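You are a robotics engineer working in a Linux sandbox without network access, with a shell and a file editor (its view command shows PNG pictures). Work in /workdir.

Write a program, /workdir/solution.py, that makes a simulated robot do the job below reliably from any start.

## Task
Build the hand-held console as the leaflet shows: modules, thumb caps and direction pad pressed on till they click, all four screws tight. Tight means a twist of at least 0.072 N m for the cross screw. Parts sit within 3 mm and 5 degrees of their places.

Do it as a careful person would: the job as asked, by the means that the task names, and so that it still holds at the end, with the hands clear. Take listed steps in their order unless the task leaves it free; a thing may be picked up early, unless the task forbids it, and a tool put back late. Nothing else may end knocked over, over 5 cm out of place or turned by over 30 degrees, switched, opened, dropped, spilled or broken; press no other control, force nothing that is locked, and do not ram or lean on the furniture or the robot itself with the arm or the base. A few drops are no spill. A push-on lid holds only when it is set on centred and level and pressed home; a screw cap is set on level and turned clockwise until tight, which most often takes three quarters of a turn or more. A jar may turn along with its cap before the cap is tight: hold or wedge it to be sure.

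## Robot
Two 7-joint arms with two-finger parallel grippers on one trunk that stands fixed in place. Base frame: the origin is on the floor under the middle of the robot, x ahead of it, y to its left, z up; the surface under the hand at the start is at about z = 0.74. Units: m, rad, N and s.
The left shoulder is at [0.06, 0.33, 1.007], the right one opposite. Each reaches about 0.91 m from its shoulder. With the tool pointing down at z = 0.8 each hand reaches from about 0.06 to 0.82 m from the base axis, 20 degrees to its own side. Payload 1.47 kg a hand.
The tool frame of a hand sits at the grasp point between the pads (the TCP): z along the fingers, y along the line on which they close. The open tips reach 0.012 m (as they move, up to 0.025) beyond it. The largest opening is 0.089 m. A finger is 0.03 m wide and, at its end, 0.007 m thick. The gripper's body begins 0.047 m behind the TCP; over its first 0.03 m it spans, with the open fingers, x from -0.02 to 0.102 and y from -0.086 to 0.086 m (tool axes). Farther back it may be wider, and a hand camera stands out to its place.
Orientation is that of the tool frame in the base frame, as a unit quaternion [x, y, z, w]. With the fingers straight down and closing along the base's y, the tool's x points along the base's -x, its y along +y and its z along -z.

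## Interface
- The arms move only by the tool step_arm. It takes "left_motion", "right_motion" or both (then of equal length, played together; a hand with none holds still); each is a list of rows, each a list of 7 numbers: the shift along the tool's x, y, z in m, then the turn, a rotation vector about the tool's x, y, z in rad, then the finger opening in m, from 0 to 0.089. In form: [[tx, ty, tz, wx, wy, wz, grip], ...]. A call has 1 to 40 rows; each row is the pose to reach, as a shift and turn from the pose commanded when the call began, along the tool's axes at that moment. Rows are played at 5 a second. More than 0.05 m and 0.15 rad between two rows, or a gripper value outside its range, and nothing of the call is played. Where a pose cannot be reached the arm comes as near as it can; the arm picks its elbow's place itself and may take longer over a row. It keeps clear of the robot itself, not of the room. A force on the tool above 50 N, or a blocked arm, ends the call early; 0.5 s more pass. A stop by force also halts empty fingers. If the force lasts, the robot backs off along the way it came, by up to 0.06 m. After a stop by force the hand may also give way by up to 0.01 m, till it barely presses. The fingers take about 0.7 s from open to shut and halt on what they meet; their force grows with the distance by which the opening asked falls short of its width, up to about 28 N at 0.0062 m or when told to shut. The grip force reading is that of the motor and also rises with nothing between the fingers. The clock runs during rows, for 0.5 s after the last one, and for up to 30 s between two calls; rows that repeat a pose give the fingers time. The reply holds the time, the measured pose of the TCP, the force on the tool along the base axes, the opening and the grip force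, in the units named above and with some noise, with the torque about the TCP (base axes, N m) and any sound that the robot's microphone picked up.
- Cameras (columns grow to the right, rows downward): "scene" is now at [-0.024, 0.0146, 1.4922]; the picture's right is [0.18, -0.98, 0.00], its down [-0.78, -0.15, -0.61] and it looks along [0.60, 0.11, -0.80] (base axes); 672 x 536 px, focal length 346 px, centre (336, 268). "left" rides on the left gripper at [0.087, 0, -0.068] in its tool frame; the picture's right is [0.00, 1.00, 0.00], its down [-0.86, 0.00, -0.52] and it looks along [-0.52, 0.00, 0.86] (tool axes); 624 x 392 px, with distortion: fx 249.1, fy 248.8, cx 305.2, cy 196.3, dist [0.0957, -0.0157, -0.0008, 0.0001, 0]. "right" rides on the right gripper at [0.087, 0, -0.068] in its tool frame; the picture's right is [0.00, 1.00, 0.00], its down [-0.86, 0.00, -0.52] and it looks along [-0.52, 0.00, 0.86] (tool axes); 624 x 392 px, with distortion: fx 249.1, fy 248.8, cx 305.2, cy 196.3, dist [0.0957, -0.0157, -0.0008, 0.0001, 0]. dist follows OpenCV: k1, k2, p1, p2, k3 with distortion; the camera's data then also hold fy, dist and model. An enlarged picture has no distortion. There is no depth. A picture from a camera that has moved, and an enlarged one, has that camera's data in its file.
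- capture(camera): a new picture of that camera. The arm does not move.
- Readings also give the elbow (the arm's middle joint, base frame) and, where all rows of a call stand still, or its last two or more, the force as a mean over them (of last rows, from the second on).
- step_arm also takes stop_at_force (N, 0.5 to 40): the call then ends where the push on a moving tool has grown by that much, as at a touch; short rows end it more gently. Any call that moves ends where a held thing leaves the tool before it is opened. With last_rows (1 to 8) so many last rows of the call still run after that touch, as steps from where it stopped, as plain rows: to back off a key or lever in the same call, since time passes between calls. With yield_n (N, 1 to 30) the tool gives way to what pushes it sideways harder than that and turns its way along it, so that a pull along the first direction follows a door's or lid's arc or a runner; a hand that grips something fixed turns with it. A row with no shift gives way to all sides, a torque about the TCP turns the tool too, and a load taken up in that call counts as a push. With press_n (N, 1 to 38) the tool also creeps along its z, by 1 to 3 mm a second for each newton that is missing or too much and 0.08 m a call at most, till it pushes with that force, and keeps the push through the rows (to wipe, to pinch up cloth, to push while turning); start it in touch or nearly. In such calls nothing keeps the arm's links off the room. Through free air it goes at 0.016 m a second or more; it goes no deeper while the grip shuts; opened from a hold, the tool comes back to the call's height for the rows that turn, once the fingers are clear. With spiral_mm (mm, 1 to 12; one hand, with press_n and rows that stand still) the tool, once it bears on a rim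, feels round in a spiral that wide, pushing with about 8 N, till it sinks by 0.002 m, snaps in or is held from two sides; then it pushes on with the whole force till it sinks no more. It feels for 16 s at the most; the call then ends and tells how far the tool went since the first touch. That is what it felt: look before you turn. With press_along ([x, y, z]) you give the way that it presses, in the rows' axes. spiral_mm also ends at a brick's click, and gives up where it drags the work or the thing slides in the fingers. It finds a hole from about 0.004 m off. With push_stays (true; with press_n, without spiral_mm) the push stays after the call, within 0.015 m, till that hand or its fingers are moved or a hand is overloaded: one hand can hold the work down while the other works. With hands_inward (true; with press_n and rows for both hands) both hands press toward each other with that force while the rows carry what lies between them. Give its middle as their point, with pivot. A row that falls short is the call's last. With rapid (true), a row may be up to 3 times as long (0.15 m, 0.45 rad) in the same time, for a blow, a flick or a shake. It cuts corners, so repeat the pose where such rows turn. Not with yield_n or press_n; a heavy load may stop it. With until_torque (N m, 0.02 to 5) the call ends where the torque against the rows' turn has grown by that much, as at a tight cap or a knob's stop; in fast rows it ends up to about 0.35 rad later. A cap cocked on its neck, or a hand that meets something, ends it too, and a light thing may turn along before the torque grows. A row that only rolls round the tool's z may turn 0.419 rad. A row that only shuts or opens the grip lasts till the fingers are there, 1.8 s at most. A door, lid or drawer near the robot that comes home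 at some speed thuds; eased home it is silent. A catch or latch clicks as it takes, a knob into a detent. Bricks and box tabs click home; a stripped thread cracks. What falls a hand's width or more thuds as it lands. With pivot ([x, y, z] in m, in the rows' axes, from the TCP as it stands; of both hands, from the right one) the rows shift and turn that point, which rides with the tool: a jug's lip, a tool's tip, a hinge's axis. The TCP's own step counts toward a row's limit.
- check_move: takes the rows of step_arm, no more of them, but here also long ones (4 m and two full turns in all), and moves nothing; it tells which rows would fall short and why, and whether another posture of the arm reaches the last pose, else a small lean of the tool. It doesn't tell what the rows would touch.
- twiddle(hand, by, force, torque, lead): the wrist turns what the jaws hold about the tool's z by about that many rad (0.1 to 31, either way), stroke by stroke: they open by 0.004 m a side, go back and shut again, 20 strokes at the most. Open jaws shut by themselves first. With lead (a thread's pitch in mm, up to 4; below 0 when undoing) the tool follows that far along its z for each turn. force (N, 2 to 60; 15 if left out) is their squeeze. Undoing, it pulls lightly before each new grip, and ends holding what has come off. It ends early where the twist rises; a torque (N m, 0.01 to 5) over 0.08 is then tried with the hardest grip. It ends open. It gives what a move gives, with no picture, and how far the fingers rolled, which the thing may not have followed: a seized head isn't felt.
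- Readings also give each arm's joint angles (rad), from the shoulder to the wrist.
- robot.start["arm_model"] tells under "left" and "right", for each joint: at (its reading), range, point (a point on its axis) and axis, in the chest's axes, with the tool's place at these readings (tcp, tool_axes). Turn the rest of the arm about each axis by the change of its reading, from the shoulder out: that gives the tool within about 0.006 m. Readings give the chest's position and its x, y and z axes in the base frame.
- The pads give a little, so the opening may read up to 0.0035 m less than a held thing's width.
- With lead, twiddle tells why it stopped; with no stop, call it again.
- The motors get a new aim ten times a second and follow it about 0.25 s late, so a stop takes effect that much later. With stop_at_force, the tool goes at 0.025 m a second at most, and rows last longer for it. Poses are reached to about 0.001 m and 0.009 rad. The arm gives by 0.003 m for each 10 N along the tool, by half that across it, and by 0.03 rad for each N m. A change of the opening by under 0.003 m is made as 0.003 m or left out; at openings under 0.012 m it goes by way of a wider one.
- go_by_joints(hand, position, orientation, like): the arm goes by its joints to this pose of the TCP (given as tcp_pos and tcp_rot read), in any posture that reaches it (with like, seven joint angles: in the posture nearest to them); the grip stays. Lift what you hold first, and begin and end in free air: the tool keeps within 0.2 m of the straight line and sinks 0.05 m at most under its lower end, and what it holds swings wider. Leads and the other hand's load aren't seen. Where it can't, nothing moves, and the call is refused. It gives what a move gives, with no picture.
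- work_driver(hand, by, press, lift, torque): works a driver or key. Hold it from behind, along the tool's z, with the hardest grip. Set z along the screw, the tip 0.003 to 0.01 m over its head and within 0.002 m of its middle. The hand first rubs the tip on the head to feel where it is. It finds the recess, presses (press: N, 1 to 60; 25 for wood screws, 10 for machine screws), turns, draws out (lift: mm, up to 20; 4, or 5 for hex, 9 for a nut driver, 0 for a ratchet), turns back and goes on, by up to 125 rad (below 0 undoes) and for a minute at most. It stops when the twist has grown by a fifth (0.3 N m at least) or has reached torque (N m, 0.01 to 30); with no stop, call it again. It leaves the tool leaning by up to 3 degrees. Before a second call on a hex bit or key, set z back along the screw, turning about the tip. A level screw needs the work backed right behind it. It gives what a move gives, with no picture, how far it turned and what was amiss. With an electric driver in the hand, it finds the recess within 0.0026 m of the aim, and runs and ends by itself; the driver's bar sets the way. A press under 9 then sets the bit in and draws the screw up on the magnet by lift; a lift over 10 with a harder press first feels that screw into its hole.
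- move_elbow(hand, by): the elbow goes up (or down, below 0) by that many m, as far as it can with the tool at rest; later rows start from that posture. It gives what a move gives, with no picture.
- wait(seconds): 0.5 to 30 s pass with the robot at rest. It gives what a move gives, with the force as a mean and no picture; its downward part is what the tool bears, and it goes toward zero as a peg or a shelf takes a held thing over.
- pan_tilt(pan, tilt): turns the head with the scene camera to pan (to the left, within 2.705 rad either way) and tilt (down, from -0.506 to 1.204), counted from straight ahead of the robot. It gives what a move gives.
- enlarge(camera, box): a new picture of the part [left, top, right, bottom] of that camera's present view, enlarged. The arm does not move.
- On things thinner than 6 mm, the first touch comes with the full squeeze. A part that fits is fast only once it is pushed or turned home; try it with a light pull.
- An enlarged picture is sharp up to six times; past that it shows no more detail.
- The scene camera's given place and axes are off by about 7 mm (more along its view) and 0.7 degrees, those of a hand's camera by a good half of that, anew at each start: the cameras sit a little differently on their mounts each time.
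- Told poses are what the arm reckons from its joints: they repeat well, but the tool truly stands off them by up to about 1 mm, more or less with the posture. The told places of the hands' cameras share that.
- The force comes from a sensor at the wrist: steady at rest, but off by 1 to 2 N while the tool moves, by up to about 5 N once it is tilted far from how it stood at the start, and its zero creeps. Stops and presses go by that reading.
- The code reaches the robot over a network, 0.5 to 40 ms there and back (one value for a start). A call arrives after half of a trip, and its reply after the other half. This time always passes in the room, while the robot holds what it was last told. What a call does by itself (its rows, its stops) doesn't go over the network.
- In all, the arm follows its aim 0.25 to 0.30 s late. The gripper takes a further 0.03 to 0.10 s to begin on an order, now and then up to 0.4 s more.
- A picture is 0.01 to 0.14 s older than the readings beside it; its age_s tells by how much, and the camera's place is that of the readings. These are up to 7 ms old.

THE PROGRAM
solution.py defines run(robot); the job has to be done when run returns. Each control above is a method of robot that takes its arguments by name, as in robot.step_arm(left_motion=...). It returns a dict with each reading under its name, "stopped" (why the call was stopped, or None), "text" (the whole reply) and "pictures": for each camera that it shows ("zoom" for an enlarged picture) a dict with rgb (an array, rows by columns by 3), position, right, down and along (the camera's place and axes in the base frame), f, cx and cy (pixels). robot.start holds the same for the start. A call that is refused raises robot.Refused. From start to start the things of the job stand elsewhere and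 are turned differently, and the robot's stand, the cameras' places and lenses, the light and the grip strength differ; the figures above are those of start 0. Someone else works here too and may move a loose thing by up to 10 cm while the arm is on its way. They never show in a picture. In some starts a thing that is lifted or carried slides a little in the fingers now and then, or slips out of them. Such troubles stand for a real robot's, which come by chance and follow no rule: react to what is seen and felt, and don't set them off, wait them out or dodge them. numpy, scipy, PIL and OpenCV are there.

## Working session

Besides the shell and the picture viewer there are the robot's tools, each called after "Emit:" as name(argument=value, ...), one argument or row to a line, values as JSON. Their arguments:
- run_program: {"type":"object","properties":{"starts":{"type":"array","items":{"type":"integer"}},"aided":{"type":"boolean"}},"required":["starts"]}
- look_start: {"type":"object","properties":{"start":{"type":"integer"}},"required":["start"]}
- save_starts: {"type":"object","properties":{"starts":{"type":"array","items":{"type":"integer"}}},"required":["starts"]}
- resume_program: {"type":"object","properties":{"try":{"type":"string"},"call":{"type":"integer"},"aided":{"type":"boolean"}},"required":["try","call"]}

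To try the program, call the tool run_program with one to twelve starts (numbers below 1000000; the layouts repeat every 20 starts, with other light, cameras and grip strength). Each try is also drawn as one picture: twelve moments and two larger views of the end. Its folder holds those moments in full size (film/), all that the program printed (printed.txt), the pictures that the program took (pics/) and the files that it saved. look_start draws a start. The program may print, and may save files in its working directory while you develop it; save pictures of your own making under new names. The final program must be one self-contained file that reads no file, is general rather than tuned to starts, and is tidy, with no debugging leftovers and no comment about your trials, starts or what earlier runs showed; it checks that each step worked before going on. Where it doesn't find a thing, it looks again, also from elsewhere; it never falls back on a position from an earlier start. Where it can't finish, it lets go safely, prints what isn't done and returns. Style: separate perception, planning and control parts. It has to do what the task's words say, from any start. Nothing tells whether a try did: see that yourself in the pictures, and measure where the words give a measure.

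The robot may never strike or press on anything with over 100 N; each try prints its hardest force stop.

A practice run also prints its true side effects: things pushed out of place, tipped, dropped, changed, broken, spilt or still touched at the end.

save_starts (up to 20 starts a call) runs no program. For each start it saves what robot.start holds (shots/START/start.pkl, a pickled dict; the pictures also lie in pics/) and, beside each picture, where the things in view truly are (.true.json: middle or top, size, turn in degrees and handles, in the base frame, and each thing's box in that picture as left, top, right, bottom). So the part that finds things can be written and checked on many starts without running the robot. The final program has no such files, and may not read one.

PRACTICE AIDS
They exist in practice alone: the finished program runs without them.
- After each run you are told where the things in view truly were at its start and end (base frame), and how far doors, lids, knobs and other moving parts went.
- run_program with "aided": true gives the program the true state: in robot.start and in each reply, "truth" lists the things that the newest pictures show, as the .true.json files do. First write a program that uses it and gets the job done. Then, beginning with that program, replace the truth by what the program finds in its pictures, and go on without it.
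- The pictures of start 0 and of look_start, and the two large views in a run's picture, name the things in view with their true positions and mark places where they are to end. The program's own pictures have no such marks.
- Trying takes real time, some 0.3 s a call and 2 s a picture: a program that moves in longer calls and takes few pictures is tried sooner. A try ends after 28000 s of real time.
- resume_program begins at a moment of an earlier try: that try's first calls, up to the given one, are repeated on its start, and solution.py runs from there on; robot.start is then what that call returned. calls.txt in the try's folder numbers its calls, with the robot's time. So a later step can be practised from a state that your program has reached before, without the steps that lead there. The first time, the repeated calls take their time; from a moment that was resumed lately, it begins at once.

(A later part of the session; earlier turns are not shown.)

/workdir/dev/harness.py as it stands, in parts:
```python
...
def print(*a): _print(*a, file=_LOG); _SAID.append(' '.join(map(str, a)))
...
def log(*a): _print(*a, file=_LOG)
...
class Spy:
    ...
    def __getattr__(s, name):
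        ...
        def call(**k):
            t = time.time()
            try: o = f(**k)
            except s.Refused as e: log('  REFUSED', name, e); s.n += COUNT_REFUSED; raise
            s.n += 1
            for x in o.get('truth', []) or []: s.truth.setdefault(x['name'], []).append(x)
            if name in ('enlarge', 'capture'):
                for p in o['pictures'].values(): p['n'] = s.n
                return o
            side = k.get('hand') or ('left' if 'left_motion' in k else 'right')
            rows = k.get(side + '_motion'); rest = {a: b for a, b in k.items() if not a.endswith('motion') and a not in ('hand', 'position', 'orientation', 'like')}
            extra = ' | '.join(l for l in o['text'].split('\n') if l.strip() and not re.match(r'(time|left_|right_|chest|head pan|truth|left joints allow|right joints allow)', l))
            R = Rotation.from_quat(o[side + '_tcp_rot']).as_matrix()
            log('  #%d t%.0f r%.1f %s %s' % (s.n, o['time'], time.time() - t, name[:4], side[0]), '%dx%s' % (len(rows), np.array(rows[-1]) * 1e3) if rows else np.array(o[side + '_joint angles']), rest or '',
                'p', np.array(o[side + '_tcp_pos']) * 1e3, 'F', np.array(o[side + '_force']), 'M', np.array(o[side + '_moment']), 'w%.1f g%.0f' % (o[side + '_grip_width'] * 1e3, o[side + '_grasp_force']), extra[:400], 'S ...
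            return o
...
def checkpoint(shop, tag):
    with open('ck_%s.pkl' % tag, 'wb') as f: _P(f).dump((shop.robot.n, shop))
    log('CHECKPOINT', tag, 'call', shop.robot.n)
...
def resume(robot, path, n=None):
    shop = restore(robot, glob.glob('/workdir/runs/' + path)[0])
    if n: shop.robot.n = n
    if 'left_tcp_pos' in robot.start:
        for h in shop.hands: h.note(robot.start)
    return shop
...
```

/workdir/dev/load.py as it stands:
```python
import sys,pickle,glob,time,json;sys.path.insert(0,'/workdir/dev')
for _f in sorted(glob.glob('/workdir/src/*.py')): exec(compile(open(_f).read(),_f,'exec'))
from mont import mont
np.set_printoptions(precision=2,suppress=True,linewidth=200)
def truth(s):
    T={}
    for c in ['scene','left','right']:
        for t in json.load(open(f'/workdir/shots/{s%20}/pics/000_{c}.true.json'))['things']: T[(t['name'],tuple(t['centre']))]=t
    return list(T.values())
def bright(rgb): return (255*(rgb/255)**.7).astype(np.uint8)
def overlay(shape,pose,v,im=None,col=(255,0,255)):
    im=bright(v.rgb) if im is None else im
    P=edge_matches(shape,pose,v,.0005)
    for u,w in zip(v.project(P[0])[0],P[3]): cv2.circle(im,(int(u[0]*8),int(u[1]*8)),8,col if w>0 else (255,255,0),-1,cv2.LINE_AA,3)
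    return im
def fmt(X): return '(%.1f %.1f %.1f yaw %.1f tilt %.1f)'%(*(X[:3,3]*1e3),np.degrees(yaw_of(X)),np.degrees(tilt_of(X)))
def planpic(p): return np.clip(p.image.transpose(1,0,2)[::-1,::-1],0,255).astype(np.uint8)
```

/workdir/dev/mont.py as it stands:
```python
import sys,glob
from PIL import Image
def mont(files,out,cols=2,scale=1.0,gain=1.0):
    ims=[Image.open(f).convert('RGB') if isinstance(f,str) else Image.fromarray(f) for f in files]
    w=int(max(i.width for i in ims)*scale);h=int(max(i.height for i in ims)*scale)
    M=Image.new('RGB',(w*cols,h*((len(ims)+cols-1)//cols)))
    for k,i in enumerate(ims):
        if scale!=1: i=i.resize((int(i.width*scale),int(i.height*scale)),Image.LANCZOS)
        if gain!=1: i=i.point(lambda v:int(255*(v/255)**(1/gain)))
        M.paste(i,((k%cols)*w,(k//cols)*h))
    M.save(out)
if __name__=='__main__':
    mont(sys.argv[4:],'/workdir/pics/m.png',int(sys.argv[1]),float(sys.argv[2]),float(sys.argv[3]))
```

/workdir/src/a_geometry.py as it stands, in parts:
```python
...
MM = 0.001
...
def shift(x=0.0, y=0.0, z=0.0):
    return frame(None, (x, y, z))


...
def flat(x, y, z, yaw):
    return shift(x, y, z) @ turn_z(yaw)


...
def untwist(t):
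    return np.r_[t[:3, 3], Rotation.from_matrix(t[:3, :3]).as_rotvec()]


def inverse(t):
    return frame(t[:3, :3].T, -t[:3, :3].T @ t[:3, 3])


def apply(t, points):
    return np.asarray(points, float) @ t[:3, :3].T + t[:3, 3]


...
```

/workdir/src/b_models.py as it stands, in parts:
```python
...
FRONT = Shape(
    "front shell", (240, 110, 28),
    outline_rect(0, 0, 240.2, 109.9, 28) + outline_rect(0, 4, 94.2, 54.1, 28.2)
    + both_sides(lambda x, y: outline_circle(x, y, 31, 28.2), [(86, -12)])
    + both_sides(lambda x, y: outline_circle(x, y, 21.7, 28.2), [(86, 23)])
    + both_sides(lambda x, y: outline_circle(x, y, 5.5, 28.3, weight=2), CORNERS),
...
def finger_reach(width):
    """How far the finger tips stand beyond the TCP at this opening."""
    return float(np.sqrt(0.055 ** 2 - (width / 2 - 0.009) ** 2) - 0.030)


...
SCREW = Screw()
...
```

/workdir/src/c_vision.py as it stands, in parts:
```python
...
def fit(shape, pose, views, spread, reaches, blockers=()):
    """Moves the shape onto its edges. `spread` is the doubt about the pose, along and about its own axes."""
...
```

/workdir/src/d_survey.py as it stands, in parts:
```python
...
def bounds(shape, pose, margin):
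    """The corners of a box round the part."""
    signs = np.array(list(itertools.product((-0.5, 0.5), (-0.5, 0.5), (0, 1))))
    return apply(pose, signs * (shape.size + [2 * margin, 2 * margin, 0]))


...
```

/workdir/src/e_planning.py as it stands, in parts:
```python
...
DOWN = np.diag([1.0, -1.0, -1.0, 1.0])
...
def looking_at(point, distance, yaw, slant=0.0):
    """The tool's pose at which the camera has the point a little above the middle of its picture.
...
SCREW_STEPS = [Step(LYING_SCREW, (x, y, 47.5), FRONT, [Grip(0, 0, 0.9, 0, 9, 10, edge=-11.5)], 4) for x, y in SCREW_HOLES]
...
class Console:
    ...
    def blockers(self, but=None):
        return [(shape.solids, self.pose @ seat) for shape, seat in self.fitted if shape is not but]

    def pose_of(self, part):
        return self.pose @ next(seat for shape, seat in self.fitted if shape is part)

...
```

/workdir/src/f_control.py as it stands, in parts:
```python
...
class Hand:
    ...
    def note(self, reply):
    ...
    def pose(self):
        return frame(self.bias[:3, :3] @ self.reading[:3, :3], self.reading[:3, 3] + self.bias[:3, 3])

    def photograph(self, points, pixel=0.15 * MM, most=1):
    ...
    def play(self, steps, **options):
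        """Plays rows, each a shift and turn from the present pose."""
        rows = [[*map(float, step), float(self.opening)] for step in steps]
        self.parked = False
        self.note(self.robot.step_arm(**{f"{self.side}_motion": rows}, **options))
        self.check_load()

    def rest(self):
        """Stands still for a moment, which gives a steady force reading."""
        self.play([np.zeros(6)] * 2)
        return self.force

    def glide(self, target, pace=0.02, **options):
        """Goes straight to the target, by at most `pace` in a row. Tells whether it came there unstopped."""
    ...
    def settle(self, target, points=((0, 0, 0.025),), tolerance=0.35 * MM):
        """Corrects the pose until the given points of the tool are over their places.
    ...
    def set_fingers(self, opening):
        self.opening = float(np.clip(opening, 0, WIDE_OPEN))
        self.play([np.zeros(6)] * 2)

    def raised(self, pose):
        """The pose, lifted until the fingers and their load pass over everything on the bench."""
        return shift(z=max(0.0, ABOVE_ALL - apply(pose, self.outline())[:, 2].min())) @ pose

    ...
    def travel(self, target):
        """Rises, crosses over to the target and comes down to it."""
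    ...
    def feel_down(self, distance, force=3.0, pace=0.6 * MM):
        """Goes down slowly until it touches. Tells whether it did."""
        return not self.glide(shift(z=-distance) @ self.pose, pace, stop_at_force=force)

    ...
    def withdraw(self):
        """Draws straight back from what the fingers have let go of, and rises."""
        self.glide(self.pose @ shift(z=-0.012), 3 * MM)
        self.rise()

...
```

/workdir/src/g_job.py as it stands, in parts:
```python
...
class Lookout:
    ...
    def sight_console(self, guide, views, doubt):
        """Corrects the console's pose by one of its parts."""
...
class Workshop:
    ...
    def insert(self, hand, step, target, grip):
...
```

```bash
cd /workdir; cut -c1-250 runs/022_start0/log.txt | grep -v " fit screw"; ls runs/022_start0/pics/*.png | tr '\n' ' '
```

```text
    held_fit screw [501] (523.3 -4.6 792.8 yaw -60.9 tilt 70.8) q0.80 s30  moved [  0.31  -0.36   0.28  -0.54 -11.13  -1.12]
  #502 t562 r0.8 step r 2x[-2.04  0.97 -0.81  4.14  9.29  3.19  1.  ]  p [512.2  15.4 812. ] F [ 1.8 -1.  -1.4] M [-0.15  0.04 -0.14] w8.8 g28  
  #503 t563 r0.7 step r 2x[-0.34 -0.17  0.22 -8.16  6.76 -1.48  1.  ]  p [512.3  15.6 811.9] F [ 1.8 -0.6 -1. ] M [-0.13  0.07 -0.16] w8.8 g28  
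    held_fit screw [504] (522.1 -3.7 791.5 yaw -61.0 tilt 70.4) q0.74 s30  moved [  0.39  -0.05   0.18  -1.72 -18.8   -4.31]
    settle_fit front shell [505, 506] (568.5 109.4 753.2 yaw -91.6 tilt 0.0) q0.94 s63  moved [ 0.06  0.08 -0.06 -0.14 -0.01 -1.64]
tip [-0.09  0.06 43.91]
  #507 t564 r0.7 step r 2x[0. 0. 0. 0. 0. 0. 1.]  p [512.2  15.3 811.2] F [ 1.8 -0.8 -1. ] M [-0.12  0.07 -0.15] w8.8 g28  
  #508 t568 r3.5 step r 18x[-6.66  0.1   2.14  0.    0.    0.    1.  ] {'stop_at_force': 1.5} p [512.4  15.5 807. ] F [ 1.6 -0.4 -0.8] M [-0.14  0.07 -0.16] w8.8 g28 stopped in row 13 (right hand): the force on the tool changed by as much as was aske
  #509 t568 r1.1 step r 2x[0. 0. 0. 0. 0. 0. 1.]  p [512.4  15.5 807. ] F [ 1.6 -0.6 -1. ] M [-0.13  0.07 -0.14] w8.8 g28  
tip [ 0.05  0.12 39.03]
CHECKPOINT in call 510
  #511 t570 r0.7 step r 2x[ 0.  0.  0.  0.  0.  0. 16.]  p [512.4  15.5 807. ] F [ 1.8 -0.9 -1.3] M [-0.16  0.05 -0.15] w16.1 g0  
  #513 t572 r0.7 step r 7x[19.03 -0.3  -6.15  0.    0.    0.   16.  ]  p [512.3  15.8 827.6] F [ 2.1 -0.6 -1.4] M [-0.18  0.06 -0.21] w16.1 g0  
  #514 t573 r0.4 go_b r [ 1.07  0.98 -0.05  1.23 -0.96  1.77  2.37]  p [512.4  15.7 857.4] F [ 1.4 -0.6 -1.1] M [-0.14  0.04 -0.11] w16.1 g0  
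  #515 t574 r0.6 go_b r [ 0.95  0.7  -0.    1.5  -0.76  1.48  1.81]  p [501.3   5.3 859.2] F [ 1.3 -0.6 -0.9] M [-0.05  0.12 -0.09] w16.1 g0  
  #516 t575 r0.5 go_b r [ 0.83  0.46  0.    1.78 -0.55  1.13  1.27]  p [491.1  -5.7 860.4] F [ 0.9 -0.5 -0.7] M [ 0.    0.12 -0.03] w16.1 g0  
  #517 t577 r0.5 go_b r [ 0.69  0.25  0.02  2.08 -0.36  0.73  0.75]  p [481.2 -16.  862.4] F [ 0.3 -0.3 -0.3] M [0.02 0.04 0.01] w16.1 g0  
  #518 t579 r0.9 go_b r [ 0.56  0.1   0.08  2.38 -0.2   0.3   0.32]  p [470.8 -25.7 864.9] F [ 0.2  0.  -0.2] M [ 0.01  0.   -0.01] w16.1 g0  
  #519 t580 r0.4 go_b r [ 0.57  0.18  0.05  2.4  -0.27  0.21  0.38]  p [470.6 -25.5 835.2] F [0.8 0.2 0. ] M [-0.03  0.09  0.02] w16.1 g0  
  #521 t581 r0.5 go_b r [ 0.63  0.3   0.03  2.05 -0.13  0.72  0.28]  p [484.3 -18.  842.1] F [-0.1 -0.5 -0.4] M [ 0.06 -0.02  0.  ] w16.1 g0  
  #522 t582 r0.6 go_b r [0.6  0.53 0.02 1.63 0.02 1.21 0.12]  p [496.8 -11.  848.9] F [ 0.  -0.5 -0.1] M [ 0.06  0.03 -0.03] w16.1 g0  
    track front shell [520, 523] (567.8 109.4 753.2 yaw -91.4 tilt 0.2) q0.77 s110  moved [-0.01 -0.7  -0.04  2.71 -3.12  3.4 ]
screw [  0.23   0.36   0.94  52.24 -60.42  -0.04] 0.8010856323951
CHECKPOINT free call 523
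runs/022_start0/pics/548_zoom.png runs/022_start0/pics/549_zoom.png runs/022_start0/pics/552_zoom.png runs/022_start0/pics/553_zoom.png runs/022_start0/pics/554_zoom.png runs/022_start0/pics/558_zoom.png runs/022_start0/pics/560_zoom.png runs/022_start0/pics/568_zoom.png runs/022_start0/pics/572_zoom.png 
```

```bash
cd /workdir; cat > dev/m8.py <<'E'
def look_screw(shop, h, step, z):
    views = []; hole = shop.console.pose @ step.seat
    for slant in (0.6, 0.0):
        h.travel(h.raised(looking_at(hole[:3, 3], 0.13, 0.5, slant)))
        v = h.photograph(bounds(SCREW, hole, 0.03), 0.1 * MM); views += v
    shop.lookout.sight_console(FRONT, views, 0.004)
    hole = shop.console.pose @ step.seat
    fits = [fit(SCREW, hole @ shift(x * MM, y * MM, z * MM), views, [0.002, 0.002, 0.002, 0.1, 0.1, 1e-4], np.array([2.5, 1.5, 0.8, 0.5, 0.3]) * MM, shop.console.blockers()) for x, y, z in ((0,0,0),(0,0,1.5),(0,0,-2),(0,0,-4),(1,0,0),(0,1,0))]
    r = max(fits, key=lambda r: r.quality)
    m = untwist(inverse(hole) @ r.pose); print('screw', m * 1e3, r.quality)
    return 47.5 * MM + m[2]
def main(robot):
    shop = resume(robot, '022*/ck_free.pkl'); L = shop.lookout
    step = SCREW_STEPS[2]; h = shop.hands[1]
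    z = 48.4 * MM
    for by in (6.3, 20, 25):
        hole = shop.console.pose @ shift(*step.seat[:2, 3], z)
        tool = flat(*hole[:3, 3], 0.5) @ shift(z=-0.7 * MM) @ DOWN @ shift(z=-finger_reach(0.009))
        h.opening = 0.017
        h.travel(shift(z=0.008) @ tool); h.settle(shift(z=0.006) @ tool, tolerance=0.25 * MM)
        h.glide(tool, 1.5 * MM, stop_at_force=3); h.rest()
        log('miss', (h.pose[:3, 3] - tool[:3, 3]) * 1e3)
        h.note(shop.robot.twiddle(hand=h.side, by=by, force=15, torque=0.1, lead=0.8))
        log(h.text[:600])
        h.opening = h.width; h.withdraw()
        z = look_screw(shop, h, step, z)
        checkpoint(shop, 'tw%d' % by)
E
./mk m8
```

```text
(no output)
```

Emit:
resume_program(
  try="022_start0",
  call=523,
)

```text
start 0: the program ran to its end; ended at 782 s after 54 calls; force stops 0; side effects: none; picture: runs/023_start0/film.png
truly, at the start (base frame, m): beige back shell middle [0.573, 0.107, 0.76], turned -92.0 degrees; silver flat battery middle [0.385, -0.046, 0.745], turned 127.0 degrees; green main board middle [0.687, 0.122, 0.77], turned -90.0 degrees; black screen middle [0.632, 0.345, 0.757], turned -59.0 degrees; teal front shell middle [0.445, 0.411, 0.754], turned -63.0 degrees; round speaker middle [0.665, -0.201, 0.744], turned 134.0 degrees; round speaker middle [0.461, -0.31, 0.744], turned 36.0 degrees; blue processor module middle [0.424, 0.12, 0.747], turned -41.0 degrees; red amplifier module middle [0.542, -0.322, 0.747], turned -96.0 degrees; black thumb cap middle [0.591, -0.218, 0.748], turned -160.0 degrees; black thumb cap middle [0.413, -0.238, 0.748], turned -40.0 degrees; orange direction pad middle [0.518, -0.083, 0.747], turned 12.0 degrees; cross screw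 middle [0.656, -0.18, 0.744], turned 110.0 degrees; cross screw middle [0.765, -0.036, 0.744], turned -73.0 degrees; cross screw middle [0.606, -0.064, 0.744], turned 72.0 degrees; screw block middle [0.654, -0.085, 0.747], turned -90.0 degrees
truly, at the end (base frame, m): beige back shell middle [0.569, 0.108, 0.76], turned -93.0 degrees; green main board middle [0.572, 0.108, 0.769], turned -93.0 degrees; black screen middle [0.573, 0.108, 0.774], turned -93.0 degrees; teal front shell middle [0.568, 0.108, 0.769], turned -93.0 degrees; blue processor module middle [0.574, 0.132, 0.763], turned -92.0 degrees; black thumb cap middle [0.591, -0.218, 0.748], turned -160.0 degrees; black thumb cap middle [0.413, -0.238, 0.748], turned -40.0 degrees; orange direction pad middle [0.518, -0.083, 0.747], turned 12.0 degrees; cross screw middle [0.518, -0.001, 0.781], turned -93.0 degrees; cross screw middle [0.606, -0.064, 0.744], turned 72.0 degrees; screw block middle [0.654, -0.085, 0.747], turned -90.0 degrees; board trestle middle [0.687, 0.122, 0.747], turned -90.0 degrees; cross screwdriver middle [0.72, -0.157, 0.755], turned -91.0 degrees; processor chip middle [0.524, 0.715, 0.749], turned -90.0 degrees; black memory chip middle [0.524, 0.63, 0.745], turned 0.0 degrees; beech block middle [0.632, 0.345, 0.747], turned -59.0 degrees
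screw [ 1.13  0.54  0.5  11.95 -4.24  0.02] 0.6338028169014085
screw [   0.53    0.11   -0.28   41.79 -176.46    1.39] 0.6714285714285714
screw [ 0.64  0.57 -3.56  1.4  36.44  0.23] 0.6428571428571429
```

```bash
cd /workdir; cut -c1-420 runs/023_start0/log.txt | grep -v " fit screw\|go_b\|^left_\|^right_\|^time\|^chest\|^head"; python3 dev/fv.py 023 $(grep "track front" runs/023_start0/log.txt | sed 's/.*\[\([0-9]*\), \([0-9]*\)\].*/\1 \2/')
```

```text
  #524 t584 r0.7 step r 2x[ 29.36   0.51  10.42  -0.35 228.63  -0.49  17.  ]  p [520.6   0.3 832.5] F [-0.2 -0.2 -0.2] M [ 0.01 -0.01 -0.01] w16.1 g0  
  #525 t585 r0.3 step r 2x[-0.02 -0.91 11.51  5.99  0.71 -1.49 17.  ] {'stop_at_force': 5} p [519.5   1.5 820.3] F [ 0.2 -0.4  0.1] M [ 0.05  0.03 -0.01] w16.1 g0  
  #526 t586 r0.3 step r 2x[ 0.36  0.74  1.31 -1.27 -3.2  -1.49 17.  ]  p [521.    0.5 818.6] F [ 0.1 -0.4 -0.1] M [ 0.06  0.02 -0.01] w16.1 g0  
  #527 t587 r0.3 step r 2x[-0.46 -0.86 -0.39 -1.27 -3.2   6.76 17.  ]  p [519.7   1.2 819.2] F [ 0.2 -0.3 -0.3] M [ 0.03  0.03 -0.01] w16.1 g0  
  #528 t588 r0.3 step r 2x[ 0.34  0.39  0.21 -5.68  6.   -1.49 17.  ]  p [520.6   1.4 818.9] F [ 0.3 -0.6 -0.2] M [ 0.08  0.06 -0.02] w16.1 g0  
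  #529 t590 r0.4 step r 4x[-0.57  0.09  5.91  6.98 -3.17 -3.43 17.  ] {'stop_at_force': 3} p [519.6   1.3 813.7] F [ 0.2 -0.3  0. ] M [0.04 0.03 0.  ] w16.1 g0  
  #530 t590 r0.3 step r 2x[ 0.  0.  0.  0.  0.  0. 17.]  p [519.5   1.1 813.6] F [ 0.2 -0.4 -0.1] M [0.06 0.03 0.  ] w16.1 g0  
miss [-0.68  0.08  0.61]
  #531 t609 r17.4 twid r [ 1.05  0.56 -0.49  1.81  0.35  0.85  3.04] {'by': 6.3, 'force': 15, 'torque': 0.1, 'lead': 0.8} p [519.2   0.4 812.3] F [ 0.3 -0.5  0. ] M [ 0.05  0.05 -0.01] w14.7 g0 fingers rolled: 6.283 | strokes: 3 
  #532 t611 r0.5 step r 5x[  0.    0.  -12.    0.    0.    0.   14.7]  p [519.3   0.6 824.7] F [ 0.1 -0.6 -0.2] M [ 0.09  0.03 -0.01] w14.7 g0  
  #533 t612 r0.3 step r 1x[ 0.    0.03 -7.44  0.    0.    0.   14.7 ]  p [519.1   0.5 831.8] F [ 0.3 -0.4 -0.3] M [ 0.05  0.06 -0.01] w14.7 g0  
    track front shell [538, 541] (567.5 110.1 752.8 yaw -91.6 tilt 0.1) q0.62 s90  moved [-0.64 -0.35 -0.33 -0.91  0.92 -3.63]
screw [ 1.13  0.54  0.5  11.95 -4.24  0.02] 0.6338028169014085
CHECKPOINT tw6 call 541
  #542 t623 r0.6 step r 4x[  51.24   -0.32   22.6     1.97 -371.5    -1.38   17.  ]  p [518.8   1.3 832. ] F [-0.2 -0.4 -0.3] M [ 0.05  0.   -0.02] w17.6 g0  
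  #543 t624 r0.6 step r 2x[ 0.66  0.36 11.98  1.34 -3.97  1.66 17.  ] {'stop_at_force': 5} p [519.8   1.3 820.4] F [ 0.1 -0.3  0. ] M [0.04 0.01 0.  ] w17.6 g0  
  #544 t625 r0.3 step r 2x[-0.18 -0.11  2.37  1.34 -3.97  1.66 17.  ]  p [519.6   1.2 817.8] F [ 0.4 -0.2  0.2] M [ 0.02  0.08 -0.01] w17.6 g0  
  #545 t626 r0.5 step r 4x[ 0.08 -0.08  5.78 -3.07  5.22  1.66 17.  ] {'stop_at_force': 3} p [520.    1.  812.7] F [ 0.4 -0.1 -0.1] M [ 0.01  0.06 -0.01] w17.6 g0  
  #546 t627 r0.3 step r 2x[ 0.  0.  0.  0.  0.  0. 17.]  p [519.8   1.3 811.9] F [-0.1 -0.4 -0.1] M [ 0.04  0.   -0.01] w17.6 g0  
miss [ 0.2  -0.01 -0.12]
  #547 t687 r59.3 twid r [ 1.03  0.56 -0.46  1.83  0.32  0.82  3.06] {'by': 20, 'force': 15, 'torque': 0.1, 'lead': 0.8} p [518.8   0.6 808.1] F [0.5 0.  0.3] M [-0.02  0.05  0.  ] w14.3 g0 fingers rolled: 18.85 | strokes: 7 
  #548 t689 r1.1 step r 5x[  0.    0.  -12.    0.    0.    0.   14.3]  p [518.9   0.7 819.7] F [ 0.  -0.2 -0.3] M [ 0.02  0.01 -0.01] w14.3 g0  
  #549 t689 r0.2 step r 1x[ -0.15  -0.04 -12.6    0.     0.     0.    14.3 ]  p [519.2   0.4 832.8] F [ 0.  -0.4  0. ] M [ 0.04  0.   -0.01] w14.3 g0  
    track front shell [554, 557] (566.5 108.2 753.0 yaw -92.3 tilt 0.2) q0.63 s95  moved [  1.93  -0.92   0.18   0.89   3.72 -12.24]
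screw [   0.53    0.11   -0.28   41.79 -176.46    1.39] 0.6714285714285714
CHECKPOINT tw20 call 557
  #558 t700 r0.6 step r 4x[  48.86    0.47   21.88    1.24 -375.4     1.54   17.  ]  p [516.7  -0.1 832. ] F [-0.2  0.   0.1] M [ 0.   -0.03 -0.01] w17.6 g0  
  #559 t702 r0.4 step r 2x[ 0.65  0.01 12.95 -0.2   4.06  1.09 17.  ] {'stop_at_force': 5} p [517.7   0.4 818.9] F [ 0.  -0.3  0.2] M [ 0.02  0.02 -0.01] w17.6 g0  
  #560 t702 r0.4 step r 2x[-0.51 -0.04  1.85  2.23  2.62  1.09 17.  ]  p [517.8   0.  817. ] F [-0.1 -0.2 -0.1] M [ 0.02 -0.02 -0.01] w17.6 g0  
  #561 t704 r0.3 step r 2x[-0.42 -0.43 -0.04 -6.96 -1.79 -7.16 17.  ]  p [516.9   0.  816.8] F [ 0.1 -0.5 -0.2] M [ 0.06  0.02 -0.01] w17.6 g0  
  #562 t704 r0.3 step r 2x[ 0.38  0.   -0.24  6.15 -4.64  3.02 17.  ]  p [517.5   0.2 817.5] F [-0.2 -0.4 -0.2] M [ 0.04 -0.03 -0.01] w17.6 g0  
  #563 t706 r0.5 step r 5x[-0.23 -0.13  6.45  2.23  2.62  1.09 17.  ] {'stop_at_force': 3} p [517.    0.5 810.8] F [ 0.2 -0.5 -0.1] M [ 0.06  0.04 -0.01] w17.6 g0  
  #564 t707 r0.3 step r 2x[ 0.  0.  0.  0.  0.  0. 17.]  p [517.1   0.5 811.1] F [ 0.  -0.3 -0.3] M [ 0.03  0.   -0.01] w17.6 g0  
miss [-0.13  0.32  0.05]
  #565 t768 r67.4 twid r [ 1.11  0.58 -0.55  1.82  0.39  0.84  1.53] {'by': 25, 'force': 15, 'torque': 0.1, 'lead': 0.8} p [516.7   1.1 808.2] F [-0.1 -0.4 -0.3] M [ 0.04 -0.01 -0.01] w14.7 g0 fingers rolled: 10.542 | strokes: 8 | stopped: it turns too hard, or the strokes slip, at about 0.07 N m STOP:it turns too hard, or the strokes slip, at about 0.07 N m
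  #566 t770 r0.9 step r 5x[  0.    0.  -12.    0.    0.    0.   14.7]  p [516.5   1.4 820.5] F [-0.5 -0.4 -0.2] M [ 0.04 -0.08 -0.01] w14.7 g0  
  #567 t770 r0.2 step r 1x[ -0.01  -0.03 -11.69   0.     0.     0.    14.7 ]  p [516.5   1.1 831.4] F [-0.2 -0.5 -0.4] M [ 0.05 -0.02 -0.01] w14.7 g0  
    track front shell [574, 577] (566.3 109.1 752.9 yaw -92.1 tilt 0.6) q0.73 s103  moved [-0.86 -0.21 -0.13  7.18 -8.52  4.3 ]
screw [ 0.64  0.57 -3.56  1.4  36.44  0.23] 0.6428571428571429
CHECKPOINT tw25 call 577
```

View /workdir/pics/m.png

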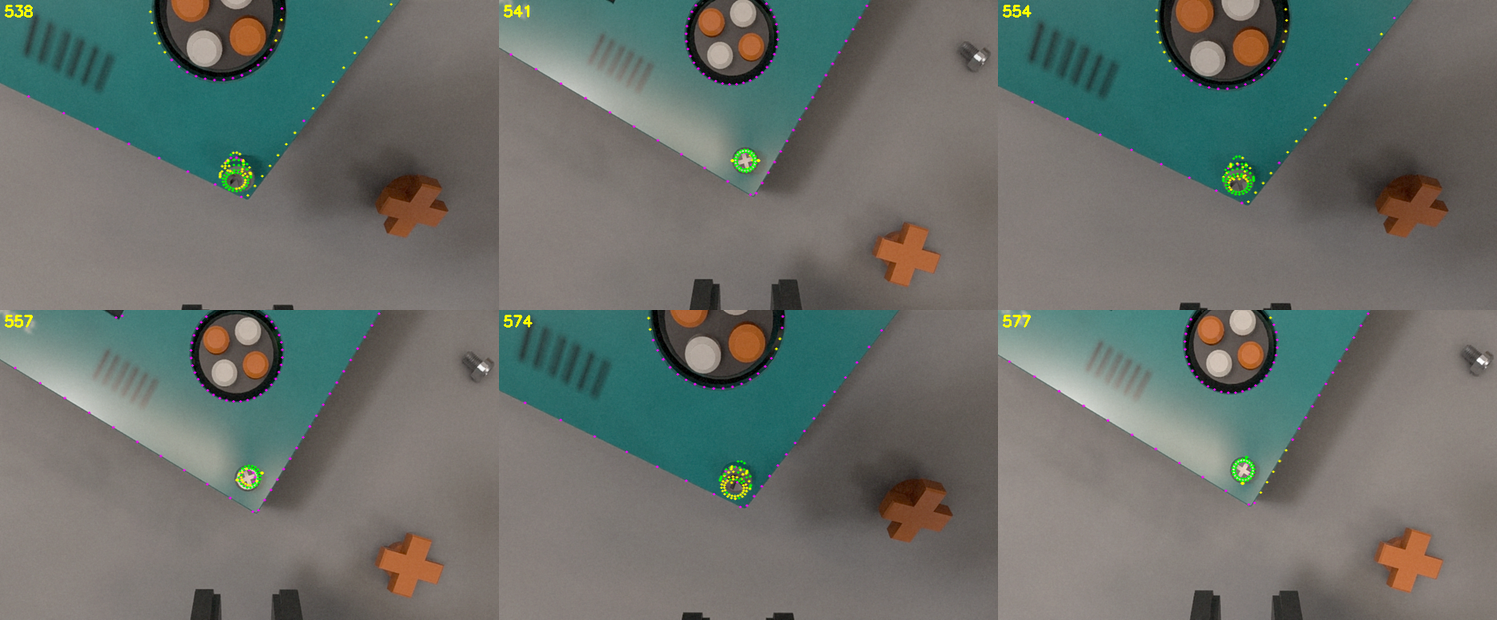

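```bash
cd /workdir; cat > dev/m9.py <<'E'
def main(robot):
    shop = resume(robot, '023*/ck_tw25.pkl'); L = shop.lookout
    step = SCREW_STEPS[2]; h = shop.hands[1]
    hole = shop.console.pose @ shift(*step.seat[:2, 3], 0.042)
    tool = flat(*hole[:3, 3], 0.5) @ DOWN @ shift(z=-finger_reach(0.017))
    h.opening = 0.017
    h.travel(shift(z=0.010) @ tool); h.settle(shift(z=0.007) @ tool, tolerance=0.25 * MM)
    h.rest(); h.feel_down(0.009, 2); h.rest()
    log('miss', (h.pose[:3, 3] - tool[:3, 3]) * 1e3)
    checkpoint(shop, 'down')
    def pic(): h.photograph(apply(h.pose, [(0.02, 0.02, 0.025), (-0.02, -0.02, 0.025)]), 0.1 * MM)
    pic()
    h.set_fingers(0); h.rest(); h.rest()
    for k in range(8):
        h.play([[0, 0, 0, 0, 0, 0.04], [0, 0, 0, 0, 0, 0.08]] + [[0, 0, 0, 0, 0, 0.08]] * 3)
    pic()
    h.set_fingers(0.017); h.rest()
    for tq in (0.1, 0.12):
        h.note(shop.robot.twiddle(hand=h.side, by=2, force=30, torque=tq))
    h.opening = h.width; h.withdraw()
    L.sight_console(FRONT, h.photograph(bounds(FRONT, shop.console.pose_of(FRONT), 0), most=2), 0.01)
E
./mk m9; sed -i "s/'M', np.array(o\[side + '_moment'\])/'M', np.array(o[side + '_moment']) * 1e3/" dev/harness.py; ./mk m9
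```

```text
(no output)
```

Emit:
resume_program(
  try="023_start0",
  call=577,
  aided=true,
)

```text
start 0: the program ran to its end; ended at 845 s after 29 calls; force stops 0; side effects: none; picture: runs/024_start0/film.png
truly, at the start (base frame, m): beige back shell middle [0.573, 0.107, 0.76], turned -92.0 degrees; silver flat battery middle [0.385, -0.046, 0.745], turned 127.0 degrees; green main board middle [0.687, 0.122, 0.77], turned -90.0 degrees; black screen middle [0.632, 0.345, 0.757], turned -59.0 degrees; teal front shell middle [0.445, 0.411, 0.754], turned -63.0 degrees; round speaker middle [0.665, -0.201, 0.744], turned 134.0 degrees; round speaker middle [0.461, -0.31, 0.744], turned 36.0 degrees; blue processor module middle [0.424, 0.12, 0.747], turned -41.0 degrees; red amplifier module middle [0.542, -0.322, 0.747], turned -96.0 degrees; black thumb cap middle [0.591, -0.218, 0.748], turned -160.0 degrees; black thumb cap middle [0.413, -0.238, 0.748], turned -40.0 degrees; orange direction pad middle [0.518, -0.083, 0.747], turned 12.0 degrees; cross screw middle [0.656, -0.18, 0.744], turned 110.0 degrees; cross screw middle [0.765, -0.036, 0.744], turned -73.0 degrees; cross screw middle [0.606, -0.064, 0.744], turned 72.0 degrees; screw block middle [0.654, -0.085, 0.747], turned -90.0 degrees
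truly, at the end (base frame, m): beige back shell middle [0.569, 0.108, 0.76], turned -93.0 degrees; green main board middle [0.572, 0.108, 0.769], turned -93.0 degrees; black screen middle [0.573, 0.108, 0.774], turned -93.0 degrees; teal front shell middle [0.568, 0.108, 0.769], turned -93.0 degrees; blue processor module middle [0.574, 0.132, 0.763], turned -93.0 degrees; black thumb cap middle [0.591, -0.218, 0.748], turned -160.0 degrees; black thumb cap middle [0.413, -0.238, 0.748], turned -40.0 degrees; orange direction pad middle [0.518, -0.083, 0.747], turned 12.0 degrees; cross screw middle [0.518, 0.0, 0.781], turned -108.0 degrees; cross screw middle [0.765, -0.036, 0.744], turned -73.0 degrees; cross screw middle [0.606, -0.064, 0.744], turned 72.0 degrees; screw block middle [0.654, -0.085, 0.747], turned -90.0 degrees; board trestle middle [0.687, 0.122, 0.747], turned -90.0 degrees; cross screwdriver middle [0.72, -0.157, 0.755], turned -91.0 degrees; beech block middle [0.632, 0.345, 0.747], turned -59.0 degrees; leaflet middle [0.883, 0.115, 0.873], turned -90.0 degrees
```

```bash
cd /workdir; cut -c1-380 runs/024_start0/log.txt | grep -v " fit screw\|go_b\|^left_\|^right_\|^time\|^chest\|^head" | sed 's/ 0\.  *0\.  *0\.  */ /' | tail -24; python3 dev/mont.py 2 1 1.3 $(ls runs/024_start0/pics/*zoom.png | head -2)
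```

```text
  #582 t789 r0.3 step r 2x[-0.6   0.32  0.44 -0.34 -4.72  3.24 17.  ]  p [516.4   0.7 814.1] F [-0.3 -0.7 -0.6] M [100. -40. -10.] w17.6 g0  
  #583 t790 r0.3 step r 2x[ 0.  0.  0. 17.]  p [516.4   0.8 814.4] F [-0.2 -0.5 -0.4] M [ 60. -30.   0.] w17.6 g0  
  #584 t792 r1.3 step r 16x[-0.04  0.    9.    17.  ] {'stop_at_force': 2} p [516.9   0.5 808.3] F [-0.2 -0.5  0.1] M [ 40. -10.   0.] w17.6 g0 stopped in row 12 (right hand): the force on the tool changed by as much as was asked; the commanded pose now lies on the row's line, as far along as the tool got STOP:stopped in row 12 (right hand): the force on the to
  #585 t794 r0.9 step r 2x[ 0.  0.  0. 17.]  p [516.9   0.5 808.3] F [-0.1 -0.4  0.2] M [ 30. -10.   0.] w17.6 g0  
miss [-0.13 -0.63  0.74]
CHECKPOINT down call 585
  #587 t795 r1.1 step r 2x[0. 0. 0. 0.]  p [516.9   0.4 808.3] F [ 0.2 -0.6 -0.1] M [50.  0. 10.] w8.8 g28  
  #588 t796 r1.1 step r 2x[0. 0. 0. 0.]  p [516.9   0.5 808.3] F [ 0.5 -0.6  0. ] M [50. 40.  0.] w8.8 g28  
  #589 t797 r1.0 step r 2x[0. 0. 0. 0.]  p [516.9   0.5 808.3] F [ 0.3 -0.7  0.2] M [60. 20.  0.] w8.8 g28  
  #590 t798 r1.6 step r 5x[ 0.  0. 80.  0.]  p [516.9   0.5 808.3] F [ 0.1 -0.5 -0.3] M [80.  0.  0.] w8.8 g28  
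  #591 t800 r1.8 step r 5x[ 0.  0. 80.  0.]  p [516.9   0.5 808.3] F [ 0.1  0.  -0.3] M [ 0. 20. 10.] w8.8 g28  
  #592 t801 r1.5 step r 5x[ 0.  0. 80.  0.]  p [516.9   0.6 808.2] F [ 0.  -0.2 -0.2] M [ 20. -20.  10.] w8.8 g27  
  #593 t803 r1.5 step r 5x[ 0.  0. 80.  0.]  p [516.9   0.6 808.2] F [0.1 0.  0. ] M [50. 10. 20.] w8.8 g28  
  #594 t804 r1.4 step r 5x[ 0.  0. 80.  0.]  p [516.8   0.6 808.2] F [ 0.  -0.7 -0.2] M [60. 10. 20.] w8.8 g28  
  #595 t806 r1.4 step r 5x[ 0.  0. 80.  0.]  p [516.8   0.6 808.2] F [ 0.   0.2 -0.1] M [30.  0. 20.] w8.8 g28  
  #596 t808 r1.5 step r 5x[ 0.  0. 80.  0.]  p [516.8   0.6 808.1] F [ 0.4 -0.2 -0.3] M [30. 20. 10.] w8.8 g28  
  #597 t809 r1.7 step r 5x[ 0.  0. 80.  0.]  p [516.8   0.6 808.2] F [ 0.  -0.2 -0.3] M [ 50. -20.   0.] w8.8 g28  
  #599 t810 r1.1 step r 2x[ 0.  0.  0. 17.]  p [516.8   0.6 808.2] F [-0.3 -0.3 -0.2] M [ 30. -30. -10.] w16.7 g0  
  #600 t811 r0.9 step r 2x[ 0.  0.  0. 17.]  p [516.8   0.6 808.2] F [-0.3 -0.4 -0.1] M [ 60. -30. -10.] w16.7 g0  
  #601 t821 r9.9 twid r [ 0.92  0.53 -0.33  1.83  0.23  0.82  2.61] {'by': 2, 'force': 30, 'torque': 0.1} p [516.7   0.6 808.1] F [-0.1  0.  -0.1] M [  0.  10. -10.] w14.3 g0 fingers rolled: 2.007 | strokes: 2 
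  #602 t842 r19.2 twid r [ 0.9   0.53 -0.31  1.83  0.22  0.82  2.5 ] {'by': 2, 'force': 30, 'torque': 0.12} p [516.7   0.1 808.1] F [-0.1 -0.2 -0.1] M [ 10.   0. -10.] w14.7 g0 fingers rolled: 2.007 | strokes: 3 
  #603 t844 r0.7 step r 5x[  0.    0.  -12.    14.7]  p [516.8  -0.  820.3] F [ 0.1 -0.2 -0.7] M [ 20.  20. -20.] w14.7 g0  
  #604 t844 r0.2 step r 1x[ -0.     0.03 -11.79   14.7 ]  p [517.   -0.3 831.8] F [ 0.2 -0.2 -0.5] M [ 20.  40. -20.] w14.7 g0  
    track front shell [605, 606] (566.2 109.0 754.1 yaw -92.5 tilt 0.1) q0.92 s229  moved [ 0.09 -0.08  1.19 -0.64  1.95 -7.78]
```

View /workdir/pics/m.png

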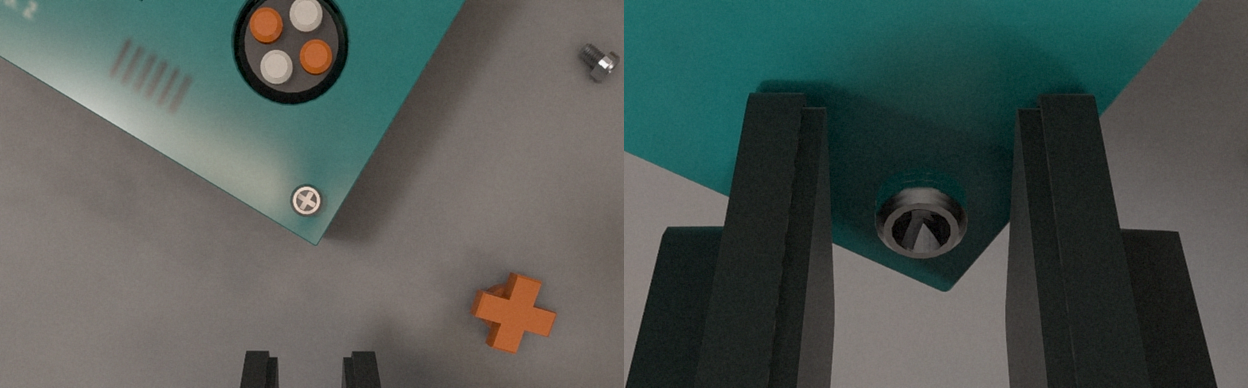

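```bash
cd /workdir; cat > dev/m9.py <<'E'
def main(robot):
    shop = resume(robot, '024*/ck_down.pkl', 602); L = shop.lookout
    step = SCREW_STEPS[2]; h = shop.hands[1]
    def pic(): h.photograph(apply(h.pose, [(0.02, 0.02, 0.025), (-0.02, -0.02, 0.025)]), 0.1 * MM)
    h.note(shop.robot.twiddle(hand=h.side, by=9, force=30, torque=0.11))
    h.opening = 0.017; h.rest()
    pic()
    h.set_fingers(0); h.rest(); h.rest()
    for k in range(6):
        h.play([[0, 0, 0, 0, 0, 0.05]] * 4)
    pic()
    h.set_fingers(0.017); h.rest()
    h.withdraw()
    L.sight_console(FRONT, h.photograph(bounds(FRONT, shop.console.pose_of(FRONT), 0), most=2), 0.02)
E
./mk m9
```

```text
(no output)
```

Emit:
resume_program(
  try="024_start0",
  call=602,
)

```text
start 0: the program ran to its end; ended at 903 s after 19 calls; force stops 0; side effects: none; picture: runs/025_start0/film.png
truly, at the start (base frame, m): beige back shell middle [0.573, 0.107, 0.76], turned -92.0 degrees; silver flat battery middle [0.385, -0.046, 0.745], turned 127.0 degrees; green main board middle [0.687, 0.122, 0.77], turned -90.0 degrees; black screen middle [0.632, 0.345, 0.757], turned -59.0 degrees; teal front shell middle [0.445, 0.411, 0.754], turned -63.0 degrees; round speaker middle [0.665, -0.201, 0.744], turned 134.0 degrees; round speaker middle [0.461, -0.31, 0.744], turned 36.0 degrees; blue processor module middle [0.424, 0.12, 0.747], turned -41.0 degrees; red amplifier module middle [0.542, -0.322, 0.747], turned -96.0 degrees; black thumb cap middle [0.591, -0.218, 0.748], turned -160.0 degrees; black thumb cap middle [0.413, -0.238, 0.748], turned -40.0 degrees; orange direction pad middle [0.518, -0.083, 0.747], turned 12.0 degrees; cross screw middle [0.656, -0.18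, 0.744], turned 110.0 degrees; cross screw middle [0.765, -0.036, 0.744], turned -73.0 degrees; cross screw middle [0.606, -0.064, 0.744], turned 72.0 degrees; screw block middle [0.654, -0.085, 0.747], turned -90.0 degrees
truly, at the end (base frame, m): beige back shell middle [0.57, 0.105, 0.76], turned -93.0 degrees; green main board middle [0.574, 0.105, 0.769], turned -93.0 degrees; black screen middle [0.574, 0.105, 0.774], turned -93.0 degrees; teal front shell middle [0.569, 0.106, 0.769], turned -93.0 degrees; blue processor module middle [0.575, 0.129, 0.763], turned -93.0 degrees; black thumb cap middle [0.591, -0.218, 0.748], turned -160.0 degrees; black thumb cap middle [0.413, -0.238, 0.748], turned -40.0 degrees; orange direction pad middle [0.518, -0.083, 0.747], turned 12.0 degrees; cross screw middle [0.518, -0.003, 0.781], turned -116.0 degrees; cross screw middle [0.765, -0.036, 0.744], turned -73.0 degrees; cross screw middle [0.606, -0.064, 0.744], turned 72.0 degrees; screw block middle [0.654, -0.085, 0.747], turned -90.0 degrees; board trestle middle [0.687, 0.122, 0.747], turned -90.0 degrees; cross screwdriver middle [0.72, -0.157, 0.755], turned -91.0 degrees; leaflet middle [0.883, 0.115, 0.873], turned -90.0 degrees; beech block middle [0.632, 0.345, 0.747], turned -59.0 degrees
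```

```bash
cd /workdir; cut -c1-380 runs/025_start0/log.txt | grep -v " fit screw\|go_b\|^left_\|^right_\|^time\|^chest\|^head" | sed 's/ 0\.  *0\.  *0\.  */ /' | tail -24; python3 dev/mont.py 2 1 1.3 $(ls runs/025_start0/pics/*zoom.png | tail -4)
```

```text
  #603 t886 r29.6 twid r [ 0.85  0.52 -0.26  1.83  0.19  0.81  2.09] {'by': 9, 'force': 30, 'torque': 0.11} p [517.6  -2.1 808.3] F [-0.1 -0.3 -0.2] M [ 30. -10. -10.] w14.7 g0 fingers rolled: 9.006 | strokes: 4 
  #604 t887 r0.9 step r 2x[ 0.  0.  0. 17.]  p [517.6  -2.1 808.4] F [-0.1 -0.2  0. ] M [ 20. -10. -10.] w17.6 g0  
  #606 t888 r1.0 step r 2x[0. 0. 0. 0.]  p [517.6  -2.1 808.4] F [ 0.2 -0.2 -0.1] M [ 10.   0. -10.] w8.8 g28  
  #607 t889 r0.7 step r 2x[0. 0. 0. 0.]  p [517.6  -2.1 808.4] F [ 0.1 -0.2 -0.1] M [-10. -20. -10.] w8.8 g28  
  #608 t890 r0.7 step r 2x[0. 0. 0. 0.]  p [517.6  -2.1 808.4] F [ 0.3 -0.4 -0.1] M [ 30.  10. -10.] w8.8 g27  
  #609 t892 r1.0 step r 4x[ 0.  0. 50.  0.]  p [517.6  -2.  808.4] F [ 0.4 -0.3 -0.1] M [40. 40. 40.] w8.8 g28  
  #610 t893 r1.0 step r 4x[ 0.  0. 50.  0.]  p [517.6  -2.  808.3] F [-0.5 -0.2 -0.3] M [ 30. -30.  20.] w8.8 g28  
  #611 t894 r1.1 step r 4x[ 0.  0. 50.  0.]  p [517.6  -1.9 808.3] F [-0.1  0.1 -0.5] M [ 0.  0. 20.] w8.8 g28  
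  #612 t896 r1.1 step r 4x[ 0.  0. 50.  0.]  p [517.5  -1.9 808.3] F [-0.1 -0.4 -0.3] M [ 60. -20.  10.] w8.8 g28  
  #613 t897 r1.1 step r 4x[ 0.  0. 50.  0.]  p [517.5  -1.9 808.3] F [ 0.  -0.3 -0.3] M [40.  0. 30.] w8.8 g28  
  #614 t899 r1.1 step r 4x[ 0.  0. 50.  0.]  p [517.4  -1.8 808.3] F [ 0.   0.  -0.2] M [ 0. 40.  0.] w8.8 g28  
  #616 t900 r0.8 step r 2x[ 0.  0.  0. 17.]  p [517.5  -1.9 808.4] F [ 0.4 -0.7  0.2] M [ 60.  60. -10.] w17.6 g0  
  #617 t901 r0.8 step r 2x[ 0.  0.  0. 17.]  p [517.4  -1.8 808.4] F [ 0.3 -0.5 -0.1] M [ 50.  40. -10.] w17.6 g0  
  #618 t902 r0.7 step r 5x[  0.   0. -12.   17.]  p [518.1  -1.5 820.5] F [ 0.1 -0.1 -0.1] M [-10.  20. -20.] w17.6 g0  
  #619 t903 r0.2 step r 1x[ -0.1    0.08 -11.39   17.  ]  p [517.4  -2.  831.5] F [ 0.1 -0.5 -0.2] M [ 60.  30. -10.] w17.6 g0  
    track front shell [620, 621] (567.5 106.3 754.0 yaw -92.8 tilt 0.1) q0.89 s219  moved [  2.74   1.24   1.17  -0.58   1.33 -12.86]
```

```bash
cd /workdir; ls runs/024_start0/pics/*zoom.png runs/025_start0/pics/*zoom.png | tr '\n' ' '; python3 - <<'E'
import glob,sys
sys.path.insert(0,'dev'); from mont import mont
a=sorted(glob.glob('runs/024_start0/pics/*zoom.png')); b=sorted(glob.glob('runs/025_start0/pics/*zoom.png'))
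mont(a[1:3]+b[-4:],'pics/m.png',3,.8,1.4)
E
```

```text
runs/024_start0/pics/632_zoom.png runs/024_start0/pics/641_zoom.png runs/024_start0/pics/654_zoom.png runs/024_start0/pics/661_zoom.png runs/024_start0/pics/662_zoom.png runs/025_start0/pics/664_zoom.png runs/025_start0/pics/674_zoom.png runs/025_start0/pics/679_zoom.png runs/025_start0/pics/680_zoom.png 
```

View /workdir/pics/m.png

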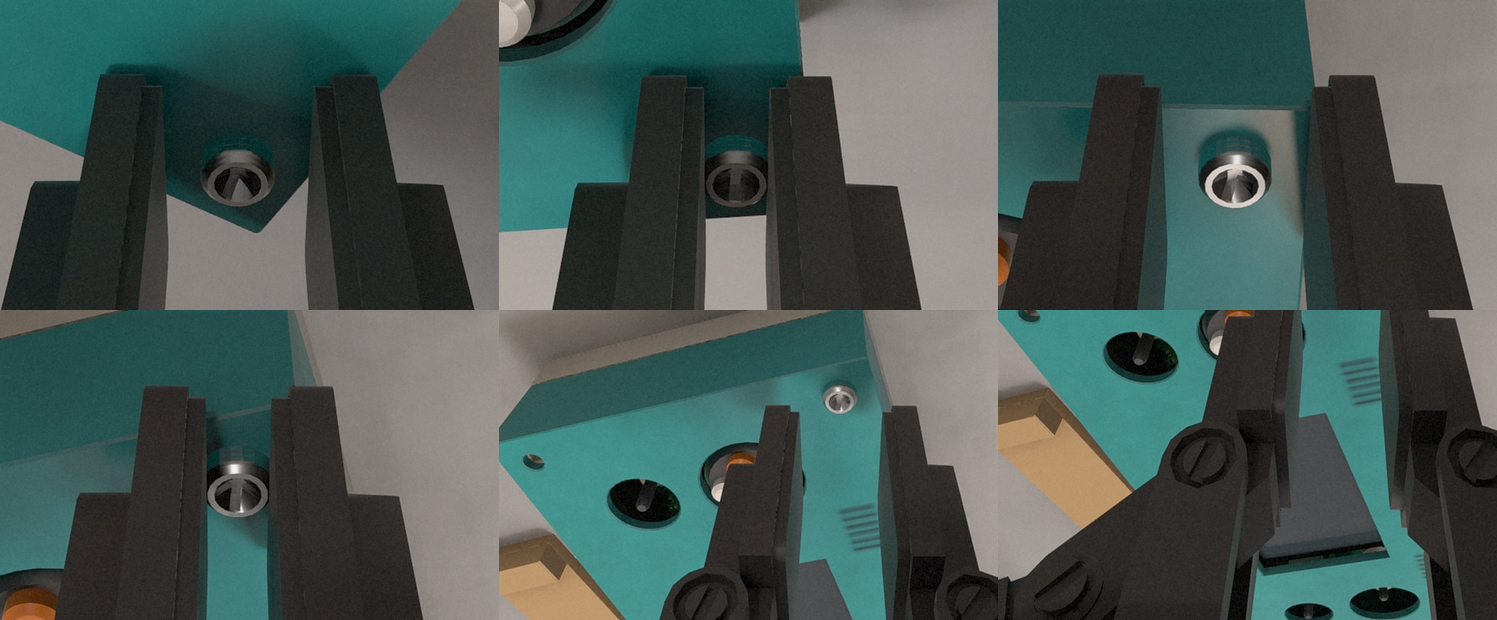

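```bash
cd /workdir; cat > dev/m9.py <<'E'
def main(robot):
    shop = resume(robot, '024*/ck_down.pkl', 602); L = shop.lookout
    step = SCREW_STEPS[2]; h = shop.hands[1]
    def pic():
        o = shop.robot.capture(camera='right')
        for t in o.get('truth', []):
            if 'cross screw' == t['name'] and t['centre'][2] > 0.77: log(t)
    h.opening = 0.017
    h.play([[0, 0, 0, 0, 0, -0.4 * k] for k in range(1, 9)]); pic()
    for dz in (0, -1.0):
        if dz: h.play([[0, 0, -0.004, 0, 0, 0], [0, 0, dz * MM, 0, 0, 0]])
        h.set_fingers(0); h.rest()
        for tq in (0.04, 0.055, 0.07, 0.085, 0.1):
            h.play([[0, 0, 0, 0, 0, 0.08 * k] for k in range(1, 5)], until_torque=tq)
            h.rest(); h.rest()
        h.play([[0, 0, 0, 0, 0, 0.3 * k] for k in range(1, 3)], until_torque=0.08)
        h.set_fingers(0.017); pic()
    h.withdraw()
E
./mk m9
```

```text
(no output)
```

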